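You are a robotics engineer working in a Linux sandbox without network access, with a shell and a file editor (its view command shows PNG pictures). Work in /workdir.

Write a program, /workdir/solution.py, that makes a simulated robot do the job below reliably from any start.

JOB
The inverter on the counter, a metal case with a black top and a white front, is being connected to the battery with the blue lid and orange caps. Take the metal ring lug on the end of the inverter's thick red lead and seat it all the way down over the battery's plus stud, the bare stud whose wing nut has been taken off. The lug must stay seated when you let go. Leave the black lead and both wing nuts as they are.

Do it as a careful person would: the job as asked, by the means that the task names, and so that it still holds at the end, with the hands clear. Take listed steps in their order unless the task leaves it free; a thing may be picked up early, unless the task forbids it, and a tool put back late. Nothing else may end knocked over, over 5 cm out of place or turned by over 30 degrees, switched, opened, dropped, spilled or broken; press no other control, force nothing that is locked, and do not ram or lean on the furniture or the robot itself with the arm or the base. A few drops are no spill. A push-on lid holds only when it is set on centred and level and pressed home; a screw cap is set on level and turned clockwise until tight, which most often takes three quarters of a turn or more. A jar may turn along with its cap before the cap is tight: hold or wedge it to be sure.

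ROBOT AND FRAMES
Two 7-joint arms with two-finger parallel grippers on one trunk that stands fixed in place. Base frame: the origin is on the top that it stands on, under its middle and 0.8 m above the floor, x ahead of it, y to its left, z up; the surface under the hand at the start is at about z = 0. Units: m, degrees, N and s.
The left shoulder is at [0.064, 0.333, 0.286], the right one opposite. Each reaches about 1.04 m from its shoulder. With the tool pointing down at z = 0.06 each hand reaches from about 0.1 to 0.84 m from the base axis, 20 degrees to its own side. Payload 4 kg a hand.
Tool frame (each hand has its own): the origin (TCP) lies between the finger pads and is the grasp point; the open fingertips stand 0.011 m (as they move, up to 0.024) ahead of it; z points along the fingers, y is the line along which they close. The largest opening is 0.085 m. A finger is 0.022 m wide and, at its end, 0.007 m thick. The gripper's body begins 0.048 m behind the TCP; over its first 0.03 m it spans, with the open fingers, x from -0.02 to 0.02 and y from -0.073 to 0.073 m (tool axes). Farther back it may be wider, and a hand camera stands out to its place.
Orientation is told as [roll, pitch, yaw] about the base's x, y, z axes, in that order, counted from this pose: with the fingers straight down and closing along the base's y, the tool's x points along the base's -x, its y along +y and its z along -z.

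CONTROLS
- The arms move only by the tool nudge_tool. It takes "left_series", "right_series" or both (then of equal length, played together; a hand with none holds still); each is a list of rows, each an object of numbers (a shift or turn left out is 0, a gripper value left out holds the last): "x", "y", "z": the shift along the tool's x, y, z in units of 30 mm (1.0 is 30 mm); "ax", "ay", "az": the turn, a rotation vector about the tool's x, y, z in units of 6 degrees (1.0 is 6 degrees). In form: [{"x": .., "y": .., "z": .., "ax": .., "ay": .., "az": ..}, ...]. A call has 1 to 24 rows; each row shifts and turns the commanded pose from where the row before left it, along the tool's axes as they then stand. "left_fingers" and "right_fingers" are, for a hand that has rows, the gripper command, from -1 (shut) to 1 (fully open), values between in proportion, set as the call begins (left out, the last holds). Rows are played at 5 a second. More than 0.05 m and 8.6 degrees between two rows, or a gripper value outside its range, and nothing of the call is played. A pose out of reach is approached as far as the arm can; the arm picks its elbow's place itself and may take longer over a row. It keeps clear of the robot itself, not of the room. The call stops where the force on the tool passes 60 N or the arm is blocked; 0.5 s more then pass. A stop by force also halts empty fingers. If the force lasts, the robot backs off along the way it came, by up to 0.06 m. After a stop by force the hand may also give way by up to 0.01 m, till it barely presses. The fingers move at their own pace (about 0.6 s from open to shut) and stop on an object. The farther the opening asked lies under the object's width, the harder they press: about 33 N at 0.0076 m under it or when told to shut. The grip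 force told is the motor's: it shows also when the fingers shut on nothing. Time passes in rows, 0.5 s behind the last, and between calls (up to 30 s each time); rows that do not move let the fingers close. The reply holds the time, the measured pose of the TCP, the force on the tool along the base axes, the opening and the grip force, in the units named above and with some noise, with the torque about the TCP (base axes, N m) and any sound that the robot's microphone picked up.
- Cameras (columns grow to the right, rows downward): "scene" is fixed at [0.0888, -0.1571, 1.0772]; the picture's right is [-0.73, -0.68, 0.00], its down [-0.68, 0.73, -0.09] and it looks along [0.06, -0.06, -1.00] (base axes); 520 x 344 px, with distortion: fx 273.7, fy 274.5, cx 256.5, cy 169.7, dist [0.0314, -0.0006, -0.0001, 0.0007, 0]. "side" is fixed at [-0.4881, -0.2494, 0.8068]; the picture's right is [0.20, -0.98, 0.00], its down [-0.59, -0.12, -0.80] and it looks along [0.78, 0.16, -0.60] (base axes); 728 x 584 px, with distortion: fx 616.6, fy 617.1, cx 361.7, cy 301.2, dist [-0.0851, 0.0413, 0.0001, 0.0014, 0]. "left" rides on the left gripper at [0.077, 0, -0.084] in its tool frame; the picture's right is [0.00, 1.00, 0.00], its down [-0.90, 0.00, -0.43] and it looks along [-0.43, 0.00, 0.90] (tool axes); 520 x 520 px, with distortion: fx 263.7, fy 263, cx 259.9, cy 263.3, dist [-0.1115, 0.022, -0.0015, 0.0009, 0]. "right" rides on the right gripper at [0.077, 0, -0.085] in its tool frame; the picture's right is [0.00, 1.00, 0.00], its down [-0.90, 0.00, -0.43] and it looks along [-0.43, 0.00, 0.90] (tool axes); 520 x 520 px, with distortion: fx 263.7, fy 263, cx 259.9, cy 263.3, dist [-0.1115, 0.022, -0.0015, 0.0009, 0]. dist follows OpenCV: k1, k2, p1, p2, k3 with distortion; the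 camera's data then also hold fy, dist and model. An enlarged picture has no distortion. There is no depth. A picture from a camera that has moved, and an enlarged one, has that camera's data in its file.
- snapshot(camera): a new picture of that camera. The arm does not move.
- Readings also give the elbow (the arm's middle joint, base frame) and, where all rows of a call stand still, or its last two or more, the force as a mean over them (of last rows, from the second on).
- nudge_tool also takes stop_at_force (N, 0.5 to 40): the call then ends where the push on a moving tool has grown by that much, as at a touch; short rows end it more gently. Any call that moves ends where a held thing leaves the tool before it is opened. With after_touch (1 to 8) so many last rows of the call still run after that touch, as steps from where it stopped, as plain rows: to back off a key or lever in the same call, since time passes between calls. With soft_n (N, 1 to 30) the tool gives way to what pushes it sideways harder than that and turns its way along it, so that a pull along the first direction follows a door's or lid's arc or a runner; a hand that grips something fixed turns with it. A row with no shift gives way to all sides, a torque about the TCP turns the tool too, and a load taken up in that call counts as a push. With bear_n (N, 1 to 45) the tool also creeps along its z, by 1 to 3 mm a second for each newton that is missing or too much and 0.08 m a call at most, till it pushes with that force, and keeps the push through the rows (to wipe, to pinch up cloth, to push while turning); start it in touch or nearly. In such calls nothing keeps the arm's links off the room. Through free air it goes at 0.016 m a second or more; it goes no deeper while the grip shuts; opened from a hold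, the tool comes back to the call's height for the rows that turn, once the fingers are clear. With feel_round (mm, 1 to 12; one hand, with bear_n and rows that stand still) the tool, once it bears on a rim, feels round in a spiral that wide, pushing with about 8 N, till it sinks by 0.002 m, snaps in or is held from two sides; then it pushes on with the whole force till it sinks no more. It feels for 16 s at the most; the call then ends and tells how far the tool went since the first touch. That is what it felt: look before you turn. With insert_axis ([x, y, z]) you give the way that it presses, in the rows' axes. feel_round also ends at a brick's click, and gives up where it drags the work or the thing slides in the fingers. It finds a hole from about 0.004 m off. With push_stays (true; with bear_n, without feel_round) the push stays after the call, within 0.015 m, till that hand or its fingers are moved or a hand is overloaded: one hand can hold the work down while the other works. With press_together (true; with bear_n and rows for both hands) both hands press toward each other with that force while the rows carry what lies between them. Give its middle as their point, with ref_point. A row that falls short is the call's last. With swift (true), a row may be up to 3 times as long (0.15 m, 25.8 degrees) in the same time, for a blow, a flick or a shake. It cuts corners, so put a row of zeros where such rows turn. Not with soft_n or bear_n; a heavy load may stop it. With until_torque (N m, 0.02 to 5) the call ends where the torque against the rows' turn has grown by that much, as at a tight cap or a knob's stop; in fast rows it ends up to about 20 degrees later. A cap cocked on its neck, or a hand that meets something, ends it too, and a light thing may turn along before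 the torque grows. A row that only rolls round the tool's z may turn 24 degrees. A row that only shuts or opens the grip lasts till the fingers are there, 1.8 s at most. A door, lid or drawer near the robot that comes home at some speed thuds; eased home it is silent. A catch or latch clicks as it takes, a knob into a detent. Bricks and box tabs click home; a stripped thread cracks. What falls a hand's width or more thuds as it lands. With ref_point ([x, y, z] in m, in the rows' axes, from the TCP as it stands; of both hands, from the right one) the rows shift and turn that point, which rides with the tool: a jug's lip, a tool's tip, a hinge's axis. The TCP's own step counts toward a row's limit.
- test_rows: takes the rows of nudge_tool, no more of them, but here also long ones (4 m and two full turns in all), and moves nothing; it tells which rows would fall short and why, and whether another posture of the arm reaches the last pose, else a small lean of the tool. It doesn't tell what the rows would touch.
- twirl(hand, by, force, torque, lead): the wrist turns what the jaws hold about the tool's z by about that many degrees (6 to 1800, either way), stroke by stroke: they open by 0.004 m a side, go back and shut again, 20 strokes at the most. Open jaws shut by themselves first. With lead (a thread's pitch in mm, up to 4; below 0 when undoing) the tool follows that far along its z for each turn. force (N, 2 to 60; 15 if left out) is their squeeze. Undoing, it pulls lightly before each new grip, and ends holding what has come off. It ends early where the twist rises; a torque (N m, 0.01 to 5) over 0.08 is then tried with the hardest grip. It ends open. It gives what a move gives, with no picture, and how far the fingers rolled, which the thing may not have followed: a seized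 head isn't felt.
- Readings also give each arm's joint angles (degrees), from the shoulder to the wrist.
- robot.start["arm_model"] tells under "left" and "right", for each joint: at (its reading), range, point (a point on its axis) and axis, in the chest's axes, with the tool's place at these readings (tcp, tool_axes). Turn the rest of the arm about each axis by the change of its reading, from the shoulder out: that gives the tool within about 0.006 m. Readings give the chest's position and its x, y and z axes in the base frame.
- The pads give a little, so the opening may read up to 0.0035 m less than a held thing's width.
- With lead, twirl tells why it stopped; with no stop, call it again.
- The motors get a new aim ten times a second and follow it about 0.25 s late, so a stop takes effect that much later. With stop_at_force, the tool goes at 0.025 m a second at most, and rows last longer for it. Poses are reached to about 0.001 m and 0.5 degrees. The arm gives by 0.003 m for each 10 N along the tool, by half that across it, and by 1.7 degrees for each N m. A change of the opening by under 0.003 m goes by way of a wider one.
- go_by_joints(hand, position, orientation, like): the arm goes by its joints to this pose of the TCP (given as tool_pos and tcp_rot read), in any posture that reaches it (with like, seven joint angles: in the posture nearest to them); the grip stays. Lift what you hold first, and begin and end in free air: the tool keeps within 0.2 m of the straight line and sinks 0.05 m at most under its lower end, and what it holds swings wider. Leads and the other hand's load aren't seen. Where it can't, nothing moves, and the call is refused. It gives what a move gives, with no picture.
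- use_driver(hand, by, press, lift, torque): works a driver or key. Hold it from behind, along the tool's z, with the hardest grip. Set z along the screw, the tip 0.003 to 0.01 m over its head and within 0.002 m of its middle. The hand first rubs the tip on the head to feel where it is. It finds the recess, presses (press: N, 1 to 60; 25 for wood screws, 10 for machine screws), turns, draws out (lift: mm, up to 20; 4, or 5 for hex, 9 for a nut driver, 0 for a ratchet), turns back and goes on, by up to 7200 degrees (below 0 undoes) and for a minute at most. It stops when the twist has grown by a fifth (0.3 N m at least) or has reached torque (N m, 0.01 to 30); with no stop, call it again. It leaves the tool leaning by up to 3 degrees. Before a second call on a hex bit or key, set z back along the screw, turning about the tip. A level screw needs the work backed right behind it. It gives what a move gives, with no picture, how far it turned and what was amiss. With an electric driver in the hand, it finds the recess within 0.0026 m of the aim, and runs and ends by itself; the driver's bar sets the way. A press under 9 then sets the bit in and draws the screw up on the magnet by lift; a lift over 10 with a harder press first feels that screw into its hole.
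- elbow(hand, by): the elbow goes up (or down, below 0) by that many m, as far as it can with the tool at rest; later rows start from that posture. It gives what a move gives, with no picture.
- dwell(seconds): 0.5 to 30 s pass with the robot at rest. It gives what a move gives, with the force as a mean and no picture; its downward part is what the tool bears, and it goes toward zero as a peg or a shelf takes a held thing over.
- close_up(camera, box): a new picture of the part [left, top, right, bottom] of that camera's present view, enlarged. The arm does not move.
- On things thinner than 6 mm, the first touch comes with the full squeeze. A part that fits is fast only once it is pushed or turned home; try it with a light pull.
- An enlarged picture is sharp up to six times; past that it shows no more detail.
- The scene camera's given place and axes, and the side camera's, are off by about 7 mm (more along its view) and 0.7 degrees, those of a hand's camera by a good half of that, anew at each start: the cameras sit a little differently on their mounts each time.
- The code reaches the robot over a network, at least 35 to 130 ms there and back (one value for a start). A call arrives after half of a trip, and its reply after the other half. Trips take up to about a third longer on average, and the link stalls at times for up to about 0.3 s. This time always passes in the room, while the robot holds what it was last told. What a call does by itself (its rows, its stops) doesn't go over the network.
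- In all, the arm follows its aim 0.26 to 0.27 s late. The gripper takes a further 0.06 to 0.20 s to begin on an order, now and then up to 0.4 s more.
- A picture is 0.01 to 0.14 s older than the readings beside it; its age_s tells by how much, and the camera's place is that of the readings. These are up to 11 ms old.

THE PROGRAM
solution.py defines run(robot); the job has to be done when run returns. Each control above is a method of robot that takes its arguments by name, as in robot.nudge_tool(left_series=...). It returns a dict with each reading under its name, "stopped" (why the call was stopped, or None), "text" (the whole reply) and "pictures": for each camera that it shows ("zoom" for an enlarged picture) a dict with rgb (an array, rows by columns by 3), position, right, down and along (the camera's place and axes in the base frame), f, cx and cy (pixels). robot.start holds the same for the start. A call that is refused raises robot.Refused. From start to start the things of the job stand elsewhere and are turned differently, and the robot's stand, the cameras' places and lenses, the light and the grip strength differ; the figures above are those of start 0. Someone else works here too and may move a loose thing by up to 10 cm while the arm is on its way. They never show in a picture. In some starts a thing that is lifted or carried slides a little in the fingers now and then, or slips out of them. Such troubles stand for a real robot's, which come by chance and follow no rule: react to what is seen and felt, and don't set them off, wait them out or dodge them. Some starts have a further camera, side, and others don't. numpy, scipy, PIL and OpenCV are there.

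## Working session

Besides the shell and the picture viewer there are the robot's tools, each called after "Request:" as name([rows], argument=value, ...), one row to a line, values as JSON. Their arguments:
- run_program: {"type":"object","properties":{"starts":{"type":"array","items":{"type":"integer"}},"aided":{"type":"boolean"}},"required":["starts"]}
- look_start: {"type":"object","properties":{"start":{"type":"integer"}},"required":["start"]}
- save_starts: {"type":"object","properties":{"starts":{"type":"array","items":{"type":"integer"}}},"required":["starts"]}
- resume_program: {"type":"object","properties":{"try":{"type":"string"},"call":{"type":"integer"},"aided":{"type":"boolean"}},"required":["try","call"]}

Start 0 reads:
clock: 0.0
left_tool_pos: [0.3698, -0.0701, 0.4252]
left_tcp_rot: [-0.1, 0.0, 0.0]
left_ft_force: [-0.4, -0.1, 0.4]
left_ft_torque: [0.01, 0.0, 0.01]
left_finger_gap: 0.0853
left_finger_force: 0.0
left_joint angles: [52.8, 28.5, 1.7, 46.9, -0.8, 104.6, 128.4]
left_elbow: [0.185, 0.171, 0.6563]
right_tool_pos: [0.3274, -0.4744, 0.4248]
right_tcp_rot: [0.0, 0.0, 0.0]
right_ft_force: [0.4, -0.2, 0.6]
right_ft_torque: [0.0, 0.01, 0.01]
right_finger_gap: 0.0851
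right_finger_force: 0.1
right_joint angles: [-28.5, -1.3, 0.1, 86.2, 0.0, 95.1, -151.4]
right_elbow: [0.0517, -0.3316, 0.7036]
chest position: [0.0, -0.0001, 0.2857]
chest axes: [[1.0, -0.0004, 0.0], [0.0004, 1.0, 0.0], [0.0, 0.0, 1.0]]
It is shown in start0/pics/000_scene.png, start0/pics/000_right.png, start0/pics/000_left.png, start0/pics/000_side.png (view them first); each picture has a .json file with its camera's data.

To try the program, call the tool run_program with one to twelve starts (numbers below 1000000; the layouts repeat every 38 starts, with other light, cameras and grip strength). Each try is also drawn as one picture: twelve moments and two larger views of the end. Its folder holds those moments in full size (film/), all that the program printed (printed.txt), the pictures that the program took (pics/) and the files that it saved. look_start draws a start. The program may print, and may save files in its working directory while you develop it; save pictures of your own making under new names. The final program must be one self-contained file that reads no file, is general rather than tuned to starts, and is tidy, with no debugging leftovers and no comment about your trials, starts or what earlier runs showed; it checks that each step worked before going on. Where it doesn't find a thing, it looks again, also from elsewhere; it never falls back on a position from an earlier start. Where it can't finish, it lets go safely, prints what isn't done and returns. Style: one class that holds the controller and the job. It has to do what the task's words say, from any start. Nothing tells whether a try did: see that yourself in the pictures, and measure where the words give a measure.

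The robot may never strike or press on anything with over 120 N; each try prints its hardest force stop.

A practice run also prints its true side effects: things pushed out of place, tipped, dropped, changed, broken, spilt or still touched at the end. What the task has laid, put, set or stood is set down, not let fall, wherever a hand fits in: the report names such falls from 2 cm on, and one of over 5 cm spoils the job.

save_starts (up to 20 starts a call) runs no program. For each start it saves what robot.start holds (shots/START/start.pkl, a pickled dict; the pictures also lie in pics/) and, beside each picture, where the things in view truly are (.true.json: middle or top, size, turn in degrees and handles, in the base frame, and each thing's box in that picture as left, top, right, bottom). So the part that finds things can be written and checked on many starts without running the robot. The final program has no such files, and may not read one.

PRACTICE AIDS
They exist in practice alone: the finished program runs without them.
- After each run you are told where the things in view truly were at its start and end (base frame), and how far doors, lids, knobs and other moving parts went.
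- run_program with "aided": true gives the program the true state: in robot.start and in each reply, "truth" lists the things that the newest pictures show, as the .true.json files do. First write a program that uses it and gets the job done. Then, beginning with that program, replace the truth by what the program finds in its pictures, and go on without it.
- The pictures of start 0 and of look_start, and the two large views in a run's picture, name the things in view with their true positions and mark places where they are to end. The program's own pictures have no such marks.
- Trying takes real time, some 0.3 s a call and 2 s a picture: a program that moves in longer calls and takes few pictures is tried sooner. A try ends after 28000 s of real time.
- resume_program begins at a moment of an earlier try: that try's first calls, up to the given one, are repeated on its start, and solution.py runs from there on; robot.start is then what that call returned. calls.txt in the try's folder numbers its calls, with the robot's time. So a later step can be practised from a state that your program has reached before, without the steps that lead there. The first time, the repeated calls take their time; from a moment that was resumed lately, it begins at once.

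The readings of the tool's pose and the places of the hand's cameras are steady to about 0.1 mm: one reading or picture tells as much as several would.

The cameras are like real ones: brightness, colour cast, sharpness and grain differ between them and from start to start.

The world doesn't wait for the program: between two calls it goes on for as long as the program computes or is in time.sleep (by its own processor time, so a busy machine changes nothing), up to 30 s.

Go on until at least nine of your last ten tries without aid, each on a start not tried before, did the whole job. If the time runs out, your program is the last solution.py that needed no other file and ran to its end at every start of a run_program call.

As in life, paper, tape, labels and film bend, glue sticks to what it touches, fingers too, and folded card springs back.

```bash
cd /workdir; ls -laR . | head -50; cat start0/pics/*.json; nproc; free -g; python3 -c "import cv2, scipy, numpy; print(cv2.__version__, scipy.__version__, numpy.__version__)"
```

```text
.:
total 16
drwxr-xr-x  4 agent agent 4096 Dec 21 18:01 .
drwxr-xr-x 22 root  root  4096 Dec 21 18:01 ..
drwxr-xr-x  2 agent agent 4096 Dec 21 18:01 pics
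drwxr-xr-x  3 agent agent 4096 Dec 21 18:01 start0

./pics:
total 8
drwxr-xr-x 2 agent agent 4096 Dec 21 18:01 .
drwxr-xr-x 4 agent agent 4096 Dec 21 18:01 ..

./start0:
total 12
drwxr-xr-x 3 agent agent 4096 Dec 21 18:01 .
drwxr-xr-x 4 agent agent 4096 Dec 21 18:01 ..
drwxr-xr-x 2 agent agent 4096 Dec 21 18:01 pics

./start0/pics:
total 1620
drwxr-xr-x 2 agent agent   4096 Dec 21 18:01 .
drwxr-xr-x 3 agent agent   4096 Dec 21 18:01 ..
-rw-r--r-- 1 agent agent    275 Jan  1  1970 000_left.json
-rw-r--r-- 1 agent agent 371915 Jan  1  1970 000_left.png
-rw-r--r-- 1 agent agent    274 Jan  1  1970 000_right.json
-rw-r--r-- 1 agent agent 400609 Jan  1  1970 000_right.png
-rw-r--r-- 1 agent agent    277 Jan  1  1970 000_scene.json
-rw-r--r-- 1 agent agent 281605 Jan  1  1970 000_scene.png
-rw-r--r-- 1 agent agent    275 Jan  1  1970 000_side.json
-rw-r--r-- 1 agent agent 573969 Jan  1  1970 000_side.png
{"position": [0.2932, -0.0699, 0.5102], "right": [0.0019, 1.0, 0.0002], "down": [0.9027, -0.0018, 0.4304], "along": [0.4304, -0.0006, -0.9027], "f": 263.7, "cx": 259.9, "cy": 263.3, "fy": 263.0, "dist": [-0.1115, 0.022, -0.0015, 0.0009, 0], "model": "radial", "age_s": 0.016}{"position": [0.2508, -0.4748, 0.5098], "right": [0.0021, 1.0, 0.0015], "down": [0.9029, -0.0025, 0.4298], "along": [0.4298, 0.0005, -0.9029], "f": 263.7, "cx": 259.9, "cy": 263.3, "fy": 263.0, "dist": [-0.1115, 0.022, -0.0015, 0.0009, 0], "model": "radial", "age_s": 0.017}{"position": [0.0888, -0.1571, 1.0772], "right": [-0.7332, -0.68, 0.0], "down": [-0.6775, 0.7305, -0.0856], "along": [0.0582, -0.0628, -0.9963], "f": 273.7, "cx": 256.5, "cy": 169.7, "fy": 274.5, "dist": [0.0314, -0.0006, -0.0001, 0.0007, 0], "model": "radial", "age_s": 0.083}{"position": [-0.4881, -0.2494, 0.8068], "right": [0.2041, -0.979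, 0.0], "down": [-0.5854, -0.122, -0.8015], "along": [0.7846, 0.1635, -0.598], "f": 616.6, "cx": 361.7, "cy": 301.2, "fy": 617.1, "dist": [-0.0851, 0.0413, 0.0001, 0.0014, 0], "model": "radial", "age_s": 0.074}2
               total        used        free      shared  buff/cache   available
Mem:               3           0           3           0           0           3
Swap:              0           0           0
4.12.0 1.16.1 2.3.5
```

View /workdir/start0/pics/000_scene.png

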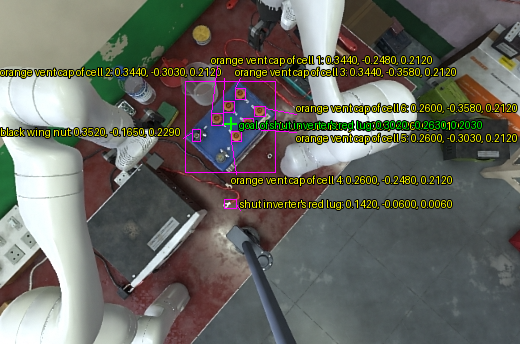

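View /workdir/start0/pics/000_right.png

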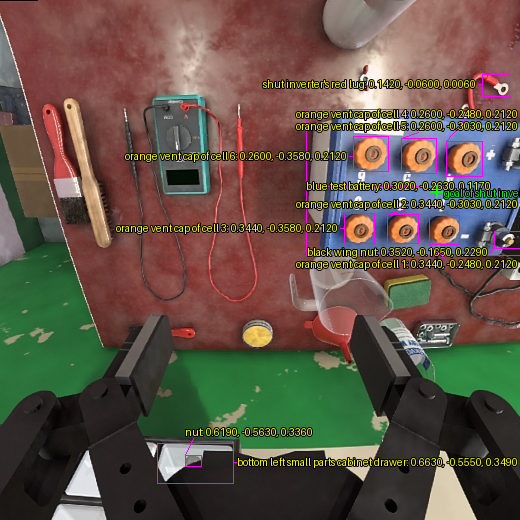

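View /workdir/start0/pics/000_left.png

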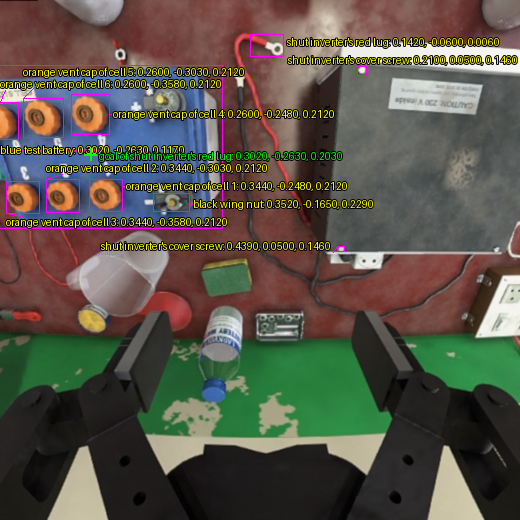

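View /workdir/start0/pics/000_side.png

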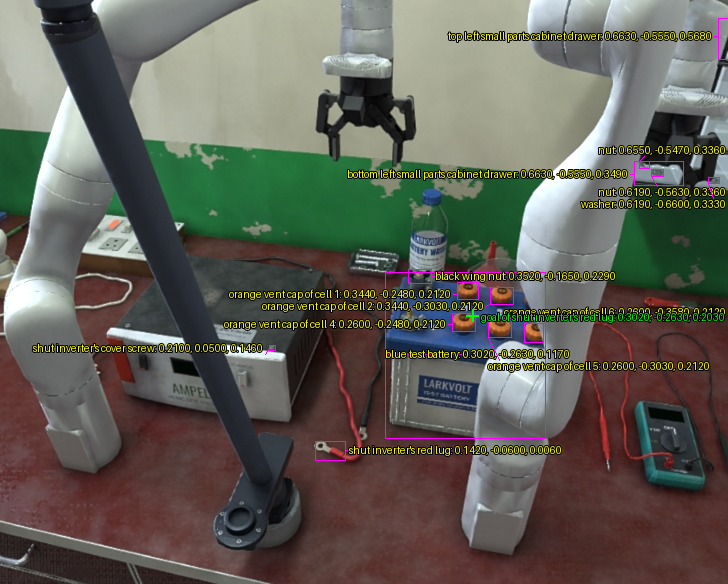

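Request:
save_starts(starts=[0,1,2,3,4,5,6,7,8,9,10,11,12,13,14,15,16,17,18,19])

```text
shots/0: start.pkl, pics/000_scene.true.json, pics/000_right.true.json, pics/000_left.true.json, pics/000_side.true.json
shots/1: start.pkl, pics/000_scene.true.json, pics/000_right.true.json, pics/000_left.true.json, pics/000_side.true.json
shots/2: start.pkl, pics/000_scene.true.json, pics/000_right.true.json, pics/000_left.true.json, pics/000_side.true.json
shots/3: start.pkl, pics/000_scene.true.json, pics/000_right.true.json, pics/000_left.true.json, pics/000_side.true.json
shots/4: start.pkl, pics/000_scene.true.json, pics/000_right.true.json, pics/000_left.true.json, pics/000_side.true.json
shots/5: start.pkl, pics/000_scene.true.json, pics/000_right.true.json, pics/000_left.true.json, pics/000_side.true.json
shots/6: start.pkl, pics/000_scene.true.json, pics/000_right.true.json, pics/000_left.true.json, pics/000_side.true.json
shots/7: start.pkl, pics/000_scene.true.json, pics/000_right.true.json, pics/000_left.true.json, pics/000_side.true.json
shots/8: start.pkl, pics/000_scene.true.json, pics/000_right.true.json, pics/000_left.true.json, pics/000_side.true.json
shots/9: start.pkl, pics/000_scene.true.json, pics/000_right.true.json, pics/000_left.true.json, pics/000_side.true.json
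shots/10: start.pkl, pics/000_scene.true.json, pics/000_right.true.json, pics/000_left.true.json, pics/000_side.true.json
shots/11: start.pkl, pics/000_scene.true.json, pics/000_right.true.json, pics/000_left.true.json, pics/000_side.true.json
shots/12: start.pkl, pics/000_scene.true.json, pics/000_right.true.json, pics/000_left.true.json, pics/000_side.true.json
shots/13: start.pkl, pics/000_scene.true.json, pics/000_right.true.json, pics/000_left.true.json, pics/000_side.true.json
shots/14: start.pkl, pics/000_scene.true.json, pics/000_right.true.json, pics/000_left.true.json, pics/000_side.true.json
shots/15: start.pkl, pics/000_scene.true.json, pics/000_right.true.json, pics/000_left.true.json, pics/000_side.true.json
shots/16: start.pkl, pics/000_scene.true.json, pics/000_right.true.json, pics/000_left.true.json, pics/000_side.true.json
shots/17: start.pkl, pics/000_scene.true.json, pics/000_right.true.json, pics/000_left.true.json, pics/000_side.true.json
shots/18: start.pkl, pics/000_scene.true.json, pics/000_right.true.json, pics/000_left.true.json, pics/000_side.true.json
shots/19: start.pkl, pics/000_scene.true.json, pics/000_right.true.json, pics/000_left.true.json, pics/000_side.true.json
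```

Request:
save_starts(starts=[20,21,22,23,24,25,26,27,28,29,30,31,32,33,34,35,36,37,38,39])

```text
shots/20: start.pkl, pics/000_scene.true.json, pics/000_right.true.json, pics/000_left.true.json, pics/000_side.true.json
shots/21: start.pkl, pics/000_scene.true.json, pics/000_right.true.json, pics/000_left.true.json, pics/000_side.true.json
shots/22: start.pkl, pics/000_scene.true.json, pics/000_right.true.json, pics/000_left.true.json, pics/000_side.true.json
shots/23: start.pkl, pics/000_scene.true.json, pics/000_right.true.json, pics/000_left.true.json, pics/000_side.true.json
shots/24: start.pkl, pics/000_scene.true.json, pics/000_right.true.json, pics/000_left.true.json, pics/000_side.true.json
shots/25: start.pkl, pics/000_scene.true.json, pics/000_right.true.json, pics/000_left.true.json, pics/000_side.true.json
shots/26: start.pkl, pics/000_scene.true.json, pics/000_right.true.json, pics/000_left.true.json, pics/000_side.true.json
shots/27: start.pkl, pics/000_scene.true.json, pics/000_right.true.json, pics/000_left.true.json, pics/000_side.true.json
shots/28: start.pkl, pics/000_scene.true.json, pics/000_right.true.json, pics/000_left.true.json, pics/000_side.true.json
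shots/29: start.pkl, pics/000_scene.true.json, pics/000_right.true.json, pics/000_left.true.json, pics/000_side.true.json
shots/30: start.pkl, pics/000_scene.true.json, pics/000_right.true.json, pics/000_left.true.json, pics/000_side.true.json
shots/31: start.pkl, pics/000_scene.true.json, pics/000_right.true.json, pics/000_left.true.json, pics/000_side.true.json
shots/32: start.pkl, pics/000_scene.true.json, pics/000_right.true.json, pics/000_left.true.json, pics/000_side.true.json
shots/33: start.pkl, pics/000_scene.true.json, pics/000_right.true.json, pics/000_left.true.json, pics/000_side.true.json
shots/34: start.pkl, pics/000_scene.true.json, pics/000_right.true.json, pics/000_left.true.json, pics/000_side.true.json
shots/35: start.pkl, pics/000_scene.true.json, pics/000_right.true.json, pics/000_left.true.json, pics/000_side.true.json
shots/36: start.pkl, pics/000_scene.true.json, pics/000_right.true.json, pics/000_left.true.json, pics/000_side.true.json
shots/37: start.pkl, pics/000_scene.true.json, pics/000_right.true.json, pics/000_left.true.json, pics/000_side.true.json
shots/38: start.pkl, pics/000_scene.true.json, pics/000_right.true.json, pics/000_left.true.json, pics/000_side.true.json
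shots/39: start.pkl, pics/000_scene.true.json, pics/000_right.true.json, pics/000_left.true.json, pics/000_side.true.json
```

```bash
cd /workdir; ls -R shots/0; for f in shots/0/pics/*.true.json; do echo $f; cat $f; echo; done; python3 -c "
import pickle
d=pickle.load(open('shots/0/start.pkl','rb'))
for k,v in d.items():
    if k=='pictures':
        for c,p in v.items(): print(c,{a:(b if a!='rgb' else b.shape) for a,b in p.items()})
    else: print(k,v)
"
```

```text
shots/0:
pics
start.pkl

shots/0/pics:
000_left.json
000_left.png
000_left.true.json
000_right.json
000_right.png
000_right.true.json
000_scene.json
000_scene.png
000_scene.true.json
000_side.json
000_side.png
000_side.true.json
shots/0/pics/000_left.true.json
{"time_s": 0.0, "things": [{"name": "shut inverter's red lug", "centre": [0.142, -0.06, 0.006], "size": [0.056, 0.019, 0.01], "yaw": 70.0, "tilt": 4, "foot_top_z": [0.0, 0.012], "box": [250, 34, 283, 56]}, {"name": "blue test battery", "centre": [0.302, -0.263, 0.117], "size": [0.26, 0.17, 0.234], "yaw": -90.0, "tilt": 0, "foot_top_z": [0.0, 0.234], "box": [-11, 65, 222, 228]}, {"name": "black wing nut", "centre": [0.352, -0.165, 0.229], "size": [0.039, 0.017, 0.02], "yaw": -90.0, "tilt": 0, "foot_top_z": [0.219, 0.239], "box": [153, 193, 189, 211]}, {"name": "orange vent cap of cell 3", "centre": [0.344, -0.358, 0.212], "size": [0.033, 0.033, 0.022], "yaw": -90.0, "tilt": 0, "foot_top_z": [0.201, 0.223], "box": [6, 181, 39, 213]}, {"name": "orange vent cap of cell 6", "centre": [0.26, -0.358, 0.212], "size": [0.033, 0.033, 0.022], "yaw": -90.0, "tilt": 0, "foot_top_z": [0.201, 0.223], "box": [-7, 102, 18, 139]}, {"name": "orange vent cap of cell 2", "centre": [0.344, -0.303, 0.212], "size": [0.033, 0.033, 0.022], "yaw": -90.0, "tilt": 0, "foot_top_z":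 [0.201, 0.223], "box": [46, 179, 79, 212]}, {"name": "orange vent cap of cell 1", "centre": [0.344, -0.248, 0.212], "size": [0.033, 0.033, 0.022], "yaw": -90.0, "tilt": 0, "foot_top_z": [0.201, 0.223], "box": [89, 179, 122, 211]}, {"name": "orange vent cap of cell 5", "centre": [0.26, -0.303, 0.212], "size": [0.033, 0.033, 0.022], "yaw": -90.0, "tilt": 0, "foot_top_z": [0.201, 0.223], "box": [23, 98, 63, 137]}, {"name": "orange vent cap of cell 4", "centre": [0.26, -0.248, 0.212], "size": [0.033, 0.033, 0.022], "yaw": -90.0, "tilt": 0, "foot_top_z": [0.201, 0.223], "box": [71, 94, 109, 134]}, {"name": "shut inverter's cover screw", "centre": [0.439, 0.05, 0.146], "size": [0.008, 0.008, 0.012], "yaw": -90.0, "tilt": 0, "foot_top_z": [0.14, 0.152], "box": [337, 246, 344, 251]}, {"name": "nut", "centre": [0.619, -0.563, 0.336], "size": [0.019, 0.016, 0.008], "yaw": -100.0, "tilt": 0, "foot_top_z": [0.332, 0.34]}, {"name": "shut inverter's cover screw", "centre": [0.21, 0.05, 0.146], "size": [0.008, 0.008, 0.012], "yaw": -90.0, "tilt": 0, "foot_top_z": [0.14, 0.152], "box": [357, 66, 366, 75]}, {"name": "nut", "centre": [0.655, -0.547, 0.336], "size": [0.019, 0.016, 0.008], "yaw": -85.0, "tilt": 0, "foot_top_z": [0.332, 0.34]}, {"name": "bottom left small parts cabinet drawer", "centre": [0.663, -0.555, 0.349], "handles": [[0.58, -0.555, 0.364]], "moves": "slides", "axis": [-1.0, 0.0, 0.0], "now": 0.0, "shut_open": [0.0, 0.125]}, {"name": "washer", "centre": [0.619, -0.66, 0.333], "size": [0.024, 0.024, 0.003], "yaw": -100.0, "tilt": 0, "foot_top_z": [0.332, 0.334]}, {"name": "top left small parts cabinet drawer", "centre": [0.663, -0.555, 0.568], "handles": [[0.58, -0.555, 0.583]], "moves": "slides", "axis": [-1.0, 0.0, 0.0], "now": 0.0, "shut_open": [0.0, 0.125]}]}
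shots/0/pics/000_right.true.json
{"time_s": 0.0, "things": [{"name": "shut inverter's red lug", "centre": [0.142, -0.06, 0.006], "size": [0.056, 0.019, 0.01], "yaw": 70.0, "tilt": 4, "foot_top_z": [0.0, 0.012], "box": [482, 74, 509, 96]}, {"name": "blue test battery", "centre": [0.302, -0.263, 0.117], "size": [0.26, 0.17, 0.234], "yaw": -90.0, "tilt": 0, "foot_top_z": [0.0, 0.234], "box": [306, 109, 533, 255]}, {"name": "black wing nut", "centre": [0.352, -0.165, 0.229], "size": [0.039, 0.017, 0.02], "yaw": -90.0, "tilt": 0, "foot_top_z": [0.219, 0.239], "box": [494, 231, 528, 248]}, {"name": "orange vent cap of cell 3", "centre": [0.344, -0.358, 0.212], "size": [0.033, 0.033, 0.022], "yaw": -90.0, "tilt": 0, "foot_top_z": [0.201, 0.223], "box": [344, 213, 374, 243]}, {"name": "orange vent cap of cell 6", "centre": [0.26, -0.358, 0.212], "size": [0.033, 0.033, 0.022], "yaw": -90.0, "tilt": 0, "foot_top_z": [0.201, 0.223], "box": [353, 136, 388, 171]}, {"name": "orange vent cap of cell 2", "centre": [0.344, -0.303, 0.212], "size": [0.033, 0.033, 0.022], "yaw": -90.0, "tilt": 0, "foot_top_z": [0.201, 0.223], "box": [387, 214, 418, 243]}, {"name": "orange vent cap of cell 1", "centre": [0.344, -0.248, 0.212], "size": [0.033, 0.033, 0.022], "yaw": -90.0, "tilt": 0, "foot_top_z": [0.201, 0.223], "box": [429, 215, 459, 244]}, {"name": "orange vent cap of cell 5", "centre": [0.26, -0.303, 0.212], "size": [0.033, 0.033, 0.022], "yaw": -90.0, "tilt": 0, "foot_top_z": [0.201, 0.223], "box": [401, 138, 436, 173]}, {"name": "orange vent cap of cell 4", "centre": [0.26, -0.248, 0.212], "size": [0.033, 0.033, 0.022], "yaw": -90.0, "tilt": 0, "foot_top_z": [0.201, 0.223], "box": [446, 141, 482, 176]}, {"name": "shut inverter's cover screw", "centre": [0.439, 0.05, 0.146], "size": [0.008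, 0.008, 0.012], "yaw": -90.0, "tilt": 0, "foot_top_z": [0.14, 0.152]}, {"name": "nut", "centre": [0.619, -0.563, 0.336], "size": [0.019, 0.016, 0.008], "yaw": -100.0, "tilt": 0, "foot_top_z": [0.332, 0.34], "box": [185, 455, 201, 466]}, {"name": "shut inverter's cover screw", "centre": [0.21, 0.05, 0.146], "size": [0.008, 0.008, 0.012], "yaw": -90.0, "tilt": 0, "foot_top_z": [0.14, 0.152]}, {"name": "nut", "centre": [0.655, -0.547, 0.336], "size": [0.019, 0.016, 0.008], "yaw": -85.0, "tilt": 0, "foot_top_z": [0.332, 0.34]}, {"name": "bottom left small parts cabinet drawer", "centre": [0.663, -0.555, 0.349], "handles": [[0.58, -0.555, 0.364]], "moves": "slides", "axis": [-1.0, 0.0, 0.0], "now": 0.0, "shut_open": [0.0, 0.125], "box": [157, 443, 233, 483]}, {"name": "washer", "centre": [0.619, -0.66, 0.333], "size": [0.024, 0.024, 0.003], "yaw": -100.0, "tilt": 0, "foot_top_z": [0.332, 0.334]}, {"name": "top left small parts cabinet drawer", "centre": [0.663, -0.555, 0.568], "handles": [[0.58, -0.555, 0.583]], "moves": "slides", "axis": [-1.0, 0.0, 0.0], "now": 0.0, "shut_open": [0.0, 0.125]}]}
shots/0/pics/000_scene.true.json
{"time_s": 0.0, "things": [{"name": "shut inverter's red lug", "centre": [0.142, -0.06, 0.006], "size": [0.056, 0.019, 0.01], "yaw": 70.0, "tilt": 4, "foot_top_z": [0.0, 0.012], "box": [224, 199, 236, 208]}, {"name": "blue test battery", "centre": [0.302, -0.263, 0.117], "size": [0.26, 0.17, 0.234], "yaw": -90.0, "tilt": 0, "foot_top_z": [0.0, 0.234], "box": [185, 81, 275, 172]}, {"name": "black wing nut", "centre": [0.352, -0.165, 0.229], "size": [0.039, 0.017, 0.02], "yaw": -90.0, "tilt": 0, "foot_top_z": [0.219, 0.239], "box": [192, 129, 200, 141]}, {"name": "orange vent cap of cell 3", "centre": [0.344, -0.358, 0.212], "size": [0.033, 0.033, 0.022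], "yaw": -90.0, "tilt": 0, "foot_top_z": [0.201, 0.223], "box": [235, 88, 245, 99]}, {"name": "orange vent cap of cell 6", "centre": [0.26, -0.358, 0.212], "size": [0.033, 0.033, 0.022], "yaw": -90.0, "tilt": 0, "foot_top_z": [0.201, 0.223], "box": [254, 106, 265, 116]}, {"name": "orange vent cap of cell 2", "centre": [0.344, -0.303, 0.212], "size": [0.033, 0.033, 0.022], "yaw": -90.0, "tilt": 0, "foot_top_z": [0.201, 0.223], "box": [223, 101, 234, 112]}, {"name": "orange vent cap of cell 1", "centre": [0.344, -0.248, 0.212], "size": [0.033, 0.033, 0.022], "yaw": -90.0, "tilt": 0, "foot_top_z": [0.201, 0.223], "box": [211, 113, 223, 125]}, {"name": "orange vent cap of cell 5", "centre": [0.26, -0.303, 0.212], "size": [0.033, 0.033, 0.022], "yaw": -90.0, "tilt": 0, "foot_top_z": [0.201, 0.223], "box": [243, 118, 253, 129]}, {"name": "orange vent cap of cell 4", "centre": [0.26, -0.248, 0.212], "size": [0.033, 0.033, 0.022], "yaw": -90.0, "tilt": 0, "foot_top_z": [0.201, 0.223], "box": [231, 131, 241, 141]}, {"name": "shut inverter's cover screw", "centre": [0.439, 0.05, 0.146], "size": [0.008, 0.008, 0.012], "yaw": -90.0, "tilt": 0, "foot_top_z": [0.14, 0.152]}, {"name": "nut", "centre": [0.619, -0.563, 0.336], "size": [0.019, 0.016, 0.008], "yaw": -100.0, "tilt": 0, "foot_top_z": [0.332, 0.34]}, {"name": "shut inverter's cover screw", "centre": [0.21, 0.05, 0.146], "size": [0.008, 0.008, 0.012], "yaw": -90.0, "tilt": 0, "foot_top_z": [0.14, 0.152]}, {"name": "nut", "centre": [0.655, -0.547, 0.336], "size": [0.019, 0.016, 0.008], "yaw": -85.0, "tilt": 0, "foot_top_z": [0.332, 0.34]}, {"name": "bottom left small parts cabinet drawer", "centre": [0.663, -0.555, 0.349], "handles": [[0.58, -0.555, 0.364]], "moves": "slides", "axis": [-1.0, 0.0, 0.0], "now": 0.0, "shut_open":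 [0.0, 0.125]}, {"name": "washer", "centre": [0.619, -0.66, 0.333], "size": [0.024, 0.024, 0.003], "yaw": -100.0, "tilt": 0, "foot_top_z": [0.332, 0.334]}, {"name": "top left small parts cabinet drawer", "centre": [0.663, -0.555, 0.568], "handles": [[0.58, -0.555, 0.583]], "moves": "slides", "axis": [-1.0, 0.0, 0.0], "now": 0.0, "shut_open": [0.0, 0.125]}]}
shots/0/pics/000_side.true.json
{"time_s": 0.0, "things": [{"name": "shut inverter's red lug", "centre": [0.142, -0.06, 0.006], "size": [0.056, 0.019, 0.01], "yaw": 70.0, "tilt": 4, "foot_top_z": [0.0, 0.012], "box": [315, 441, 345, 460]}, {"name": "blue test battery", "centre": [0.302, -0.263, 0.117], "size": [0.26, 0.17, 0.234], "yaw": -90.0, "tilt": 0, "foot_top_z": [0.0, 0.234], "box": [385, 272, 545, 438]}, {"name": "black wing nut", "centre": [0.352, -0.165, 0.229], "size": [0.039, 0.017, 0.02], "yaw": -90.0, "tilt": 0, "foot_top_z": [0.219, 0.239], "box": [408, 269, 431, 283]}, {"name": "orange vent cap of cell 3", "centre": [0.344, -0.358, 0.212], "size": [0.033, 0.033, 0.022], "yaw": -90.0, "tilt": 0, "foot_top_z": [0.201, 0.223]}, {"name": "orange vent cap of cell 6", "centre": [0.26, -0.358, 0.212], "size": [0.033, 0.033, 0.022], "yaw": -90.0, "tilt": 0, "foot_top_z": [0.201, 0.223], "box": [524, 323, 543, 342]}, {"name": "orange vent cap of cell 2", "centre": [0.344, -0.303, 0.212], "size": [0.033, 0.033, 0.022], "yaw": -90.0, "tilt": 0, "foot_top_z": [0.201, 0.223], "box": [490, 287, 513, 304]}, {"name": "orange vent cap of cell 1", "centre": [0.344, -0.248, 0.212], "size": [0.033, 0.033, 0.022], "yaw": -90.0, "tilt": 0, "foot_top_z": [0.201, 0.223], "box": [457, 282, 478, 299]}, {"name": "orange vent cap of cell 5", "centre": [0.26, -0.303, 0.212], "size": [0.033, 0.033, 0.022], "yaw": -90.0, "tilt": 0,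 "foot_top_z": [0.201, 0.223], "box": [488, 318, 511, 337]}, {"name": "orange vent cap of cell 4", "centre": [0.26, -0.248, 0.212], "size": [0.033, 0.033, 0.022], "yaw": -90.0, "tilt": 0, "foot_top_z": [0.201, 0.223], "box": [452, 313, 475, 331]}, {"name": "shut inverter's cover screw", "centre": [0.439, 0.05, 0.146], "size": [0.008, 0.008, 0.012], "yaw": -90.0, "tilt": 0, "foot_top_z": [0.14, 0.152]}, {"name": "nut", "centre": [0.619, -0.563, 0.336], "size": [0.019, 0.016, 0.008], "yaw": -100.0, "tilt": 0, "foot_top_z": [0.332, 0.34], "box": [651, 169, 663, 176]}, {"name": "shut inverter's cover screw", "centre": [0.21, 0.05, 0.146], "size": [0.008, 0.008, 0.012], "yaw": -90.0, "tilt": 0, "foot_top_z": [0.14, 0.152], "box": [269, 345, 275, 350]}, {"name": "nut", "centre": [0.655, -0.547, 0.336], "size": [0.019, 0.016, 0.008], "yaw": -85.0, "tilt": 0, "foot_top_z": [0.332, 0.34], "box": [639, 161, 649, 168]}, {"name": "bottom left small parts cabinet drawer", "centre": [0.663, -0.555, 0.349], "handles": [[0.58, -0.555, 0.364]], "moves": "slides", "axis": [-1.0, 0.0, 0.0], "now": 0.0, "shut_open": [0.0, 0.125], "box": [634, 161, 683, 185]}, {"name": "washer", "centre": [0.619, -0.66, 0.333], "size": [0.024, 0.024, 0.003], "yaw": -100.0, "tilt": 0, "foot_top_z": [0.332, 0.334], "box": [708, 177, 719, 183]}, {"name": "top left small parts cabinet drawer", "centre": [0.663, -0.555, 0.568], "handles": [[0.58, -0.555, 0.583]], "moves": "slides", "axis": [-1.0, 0.0, 0.0], "now": 0.0, "shut_open": [0.0, 0.125], "box": [718, 18, 734, 59]}]}
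stopped None
text clock: 0.0
left_tool_pos: [0.3698, -0.0701, 0.4252]
left_tcp_rot: [-0.1, 0.0, 0.0]
left_ft_force: [-0.4, -0.1, 0.4]
left_ft_torque: [0.01, 0.0, 0.01]
left_finger_gap: 0.0853
left_finger_force: 0.0
left_joint angles: [52.8, 28.5, 1.7, 46.9, -0.8, 104.6, 128.4]
left_elbow: [0.185, 0.171, 0.6563]
right_tool_pos: [0.3274, -0.4744, 0.4248]
right_tcp_rot: [0.0, 0.0, 0.0]
right_ft_force: [0.4, -0.2, 0.6]
right_ft_torque: [0.0, 0.01, 0.01]
right_finger_gap: 0.0851
right_finger_force: 0.1
right_joint angles: [-28.5, -1.3, 0.1, 86.2, 0.0, 95.1, -151.4]
right_elbow: [0.0517, -0.3316, 0.7036]
chest position: [0.0, -0.0001, 0.2857]
chest axes: [[1.0, -0.0004, 0.0], [0.0004, 1.0, 0.0], [0.0, 0.0, 1.0]]
clock 0.0
left_tool_pos [0.3698, -0.0701, 0.4252]
left_tcp_rot [-0.1, 0.0, 0.0]
left_ft_force [-0.4, -0.1, 0.4]
left_ft_torque [0.01, 0.0, 0.01]
left_finger_gap 0.0853
left_finger_force 0.0
left_joint angles [52.8, 28.5, 1.7, 46.9, -0.8, 104.6, 128.4]
left_elbow [0.185, 0.171, 0.6563]
right_tool_pos [0.3274, -0.4744, 0.4248]
right_tcp_rot [0.0, 0.0, 0.0]
right_ft_force [0.4, -0.2, 0.6]
right_ft_torque [0.0, 0.01, 0.01]
right_finger_gap 0.0851
right_finger_force 0.1
right_joint angles [-28.5, -1.3, 0.1, 86.2, 0.0, 95.1, -151.4]
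right_elbow [0.0517, -0.3316, 0.7036]
chest position [0.0, -0.0001, 0.2857]
chest axes [[1.0, -0.0004, 0.0], [0.0004, 1.0, 0.0], [0.0, 0.0, 1.0]]
scene {'position': array([ 0.0888, -0.1571,  1.0772]), 'right': array([-0.7332, -0.68  ,  0.    ]), 'down': array([-0.6775,  0.7305, -0.0856]), 'along': array([ 0.0582, -0.0628, -0.9963]), 'f': 273.7, 'cx': 256.5, 'cy': 169.7, 'fy': 274.5, 'dist': array([ 0.0314, -0.0006, -0.0001,  0.0007,  0.    ]), 'model': 'radial', 'age_s': 0.083, 'rgb': (344, 520, 3)}
right {'position': array([ 0.2508, -0.4748,  0.5098]), 'right': array([0.0021, 1.    , 0.0015]), 'down': array([ 0.9029, -0.0025,  0.4298]), 'along': array([ 4.298e-01,  5.000e-04, -9.029e-01]), 'f': 263.7, 'cx': 259.9, 'cy': 263.3, 'fy': 263.0, 'dist': array([-0.1115,  0.022 , -0.0015,  0.0009,  0.    ]), 'model': 'radial', 'age_s': 0.017, 'rgb': (520, 520, 3)}
left {'position': array([ 0.2932, -0.0699,  0.5102]), 'right': array([1.9e-03, 1.0e+00, 2.0e-04]), 'down': array([ 0.9027, -0.0018,  0.4304]), 'along': array([ 4.304e-01, -6.000e-04, -9.027e-01]), 'f': 263.7, 'cx': 259.9, 'cy': 263.3, 'fy': 263.0, 'dist': array([-0.1115,  0.022 , -0.0015,  0.0009,  0.    ]), 'model': 'radial', 'age_s': 0.016, 'rgb': (520, 520, 3)}
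side {'position': array([-0.4881, -0.2494,  0.8068]), 'right': array([ 0.2041, -0.979 ,  0.    ]), 'down': array([-0.5854, -0.122 , -0.8015]), 'along': array([ 0.7846,  0.1635, -0.598 ]), 'f': 616.6, 'cx': 361.7, 'cy': 301.2, 'fy': 617.1, 'dist': array([-0.0851,  0.0413,  0.0001,  0.0014,  0.    ]), 'model': 'radial', 'age_s': 0.074, 'rgb': (584, 728, 3)}
arm_model {'left': {'at': [52.85, 28.53, 1.66, 46.85, -0.82, 104.55, 128.43], 'range': [[-175.0, 175.0], [-126.0, 126.0], [-175.0, 175.0], [2.0, 145.0], [-175.0, 175.0], [-117.0, 117.0], [-175.0, 175.0]], 'point': [[0.06, 0.33, -0.1283], [0.0643, 0.3332, 0.0], [0.1301, 0.257, 0.1849], [0.1858, 0.1729, 0.3696], [0.3061, 0.0109, 0.4222], [0.3696, -0.0695, 0.4489], [0.3696, -0.0698, 0.2814]], 'axis': [[0.0, 0.0, -1.0], [0.797, 0.6039, 0.0], [0.2885, -0.3807, 0.8786], [0.7813, 0.624, 0.0139], [0.6011, -0.7582, 0.2525], [0.7836, 0.6213, -0.0001], [0.0008, -0.0011, -1.0]], 'slides': [False, False, False, False, False, False, False], 'tcp': [0.3697, -0.0699, 0.1394], 'tool_axes': [[-1.0, 0.0004, -0.0008], [0.0004, 1.0, -0.0011], [0.0008, -0.0011, -1.0]]}, 'right': {'at': [-28.51, -1.25, 0.08, 86.17, 0.0, 95.08, -151.44], 'range': [[-175.0, 175.0], [-126.0, 126.0], [-175.0, 175.0], [2.0, 145.0], [-175.0, 175.0], [-117.0, 117.0], [-175.0, 175.0]], 'point': [[0.06, -0.33, -0.1283], [0.0574, -0.3347, 0.0], [0.0503, -0.3381, 0.2104], [0.0494, -0.3303, 0.4207], [0.2347, -0.4241, 0.4392], [0.3275, -0.4744, 0.4486], [0.3276, -0.4742, 0.2811]], 'axis': [[0.0, 0.0, 1.0], [0.4773, 0.8788, 0.0], [0.0192, -0.0104, -0.9998], [0.4784, 0.8781, 0.0], [-0.8747, 0.4766, -0.0886], [0.4784, 0.8781, 0.0001], [-0.0001, 0.0, 1.0]], 'slides': [False, False, False, False, False, False, False], 'tcp': [0.3276, -0.4742, 0.1391], 'tool_axes': [[-1.0, 0.0004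, -0.0002], [0.0004, 1.0, 0.0], [0.0001, 0.0, -1.0]]}}
```

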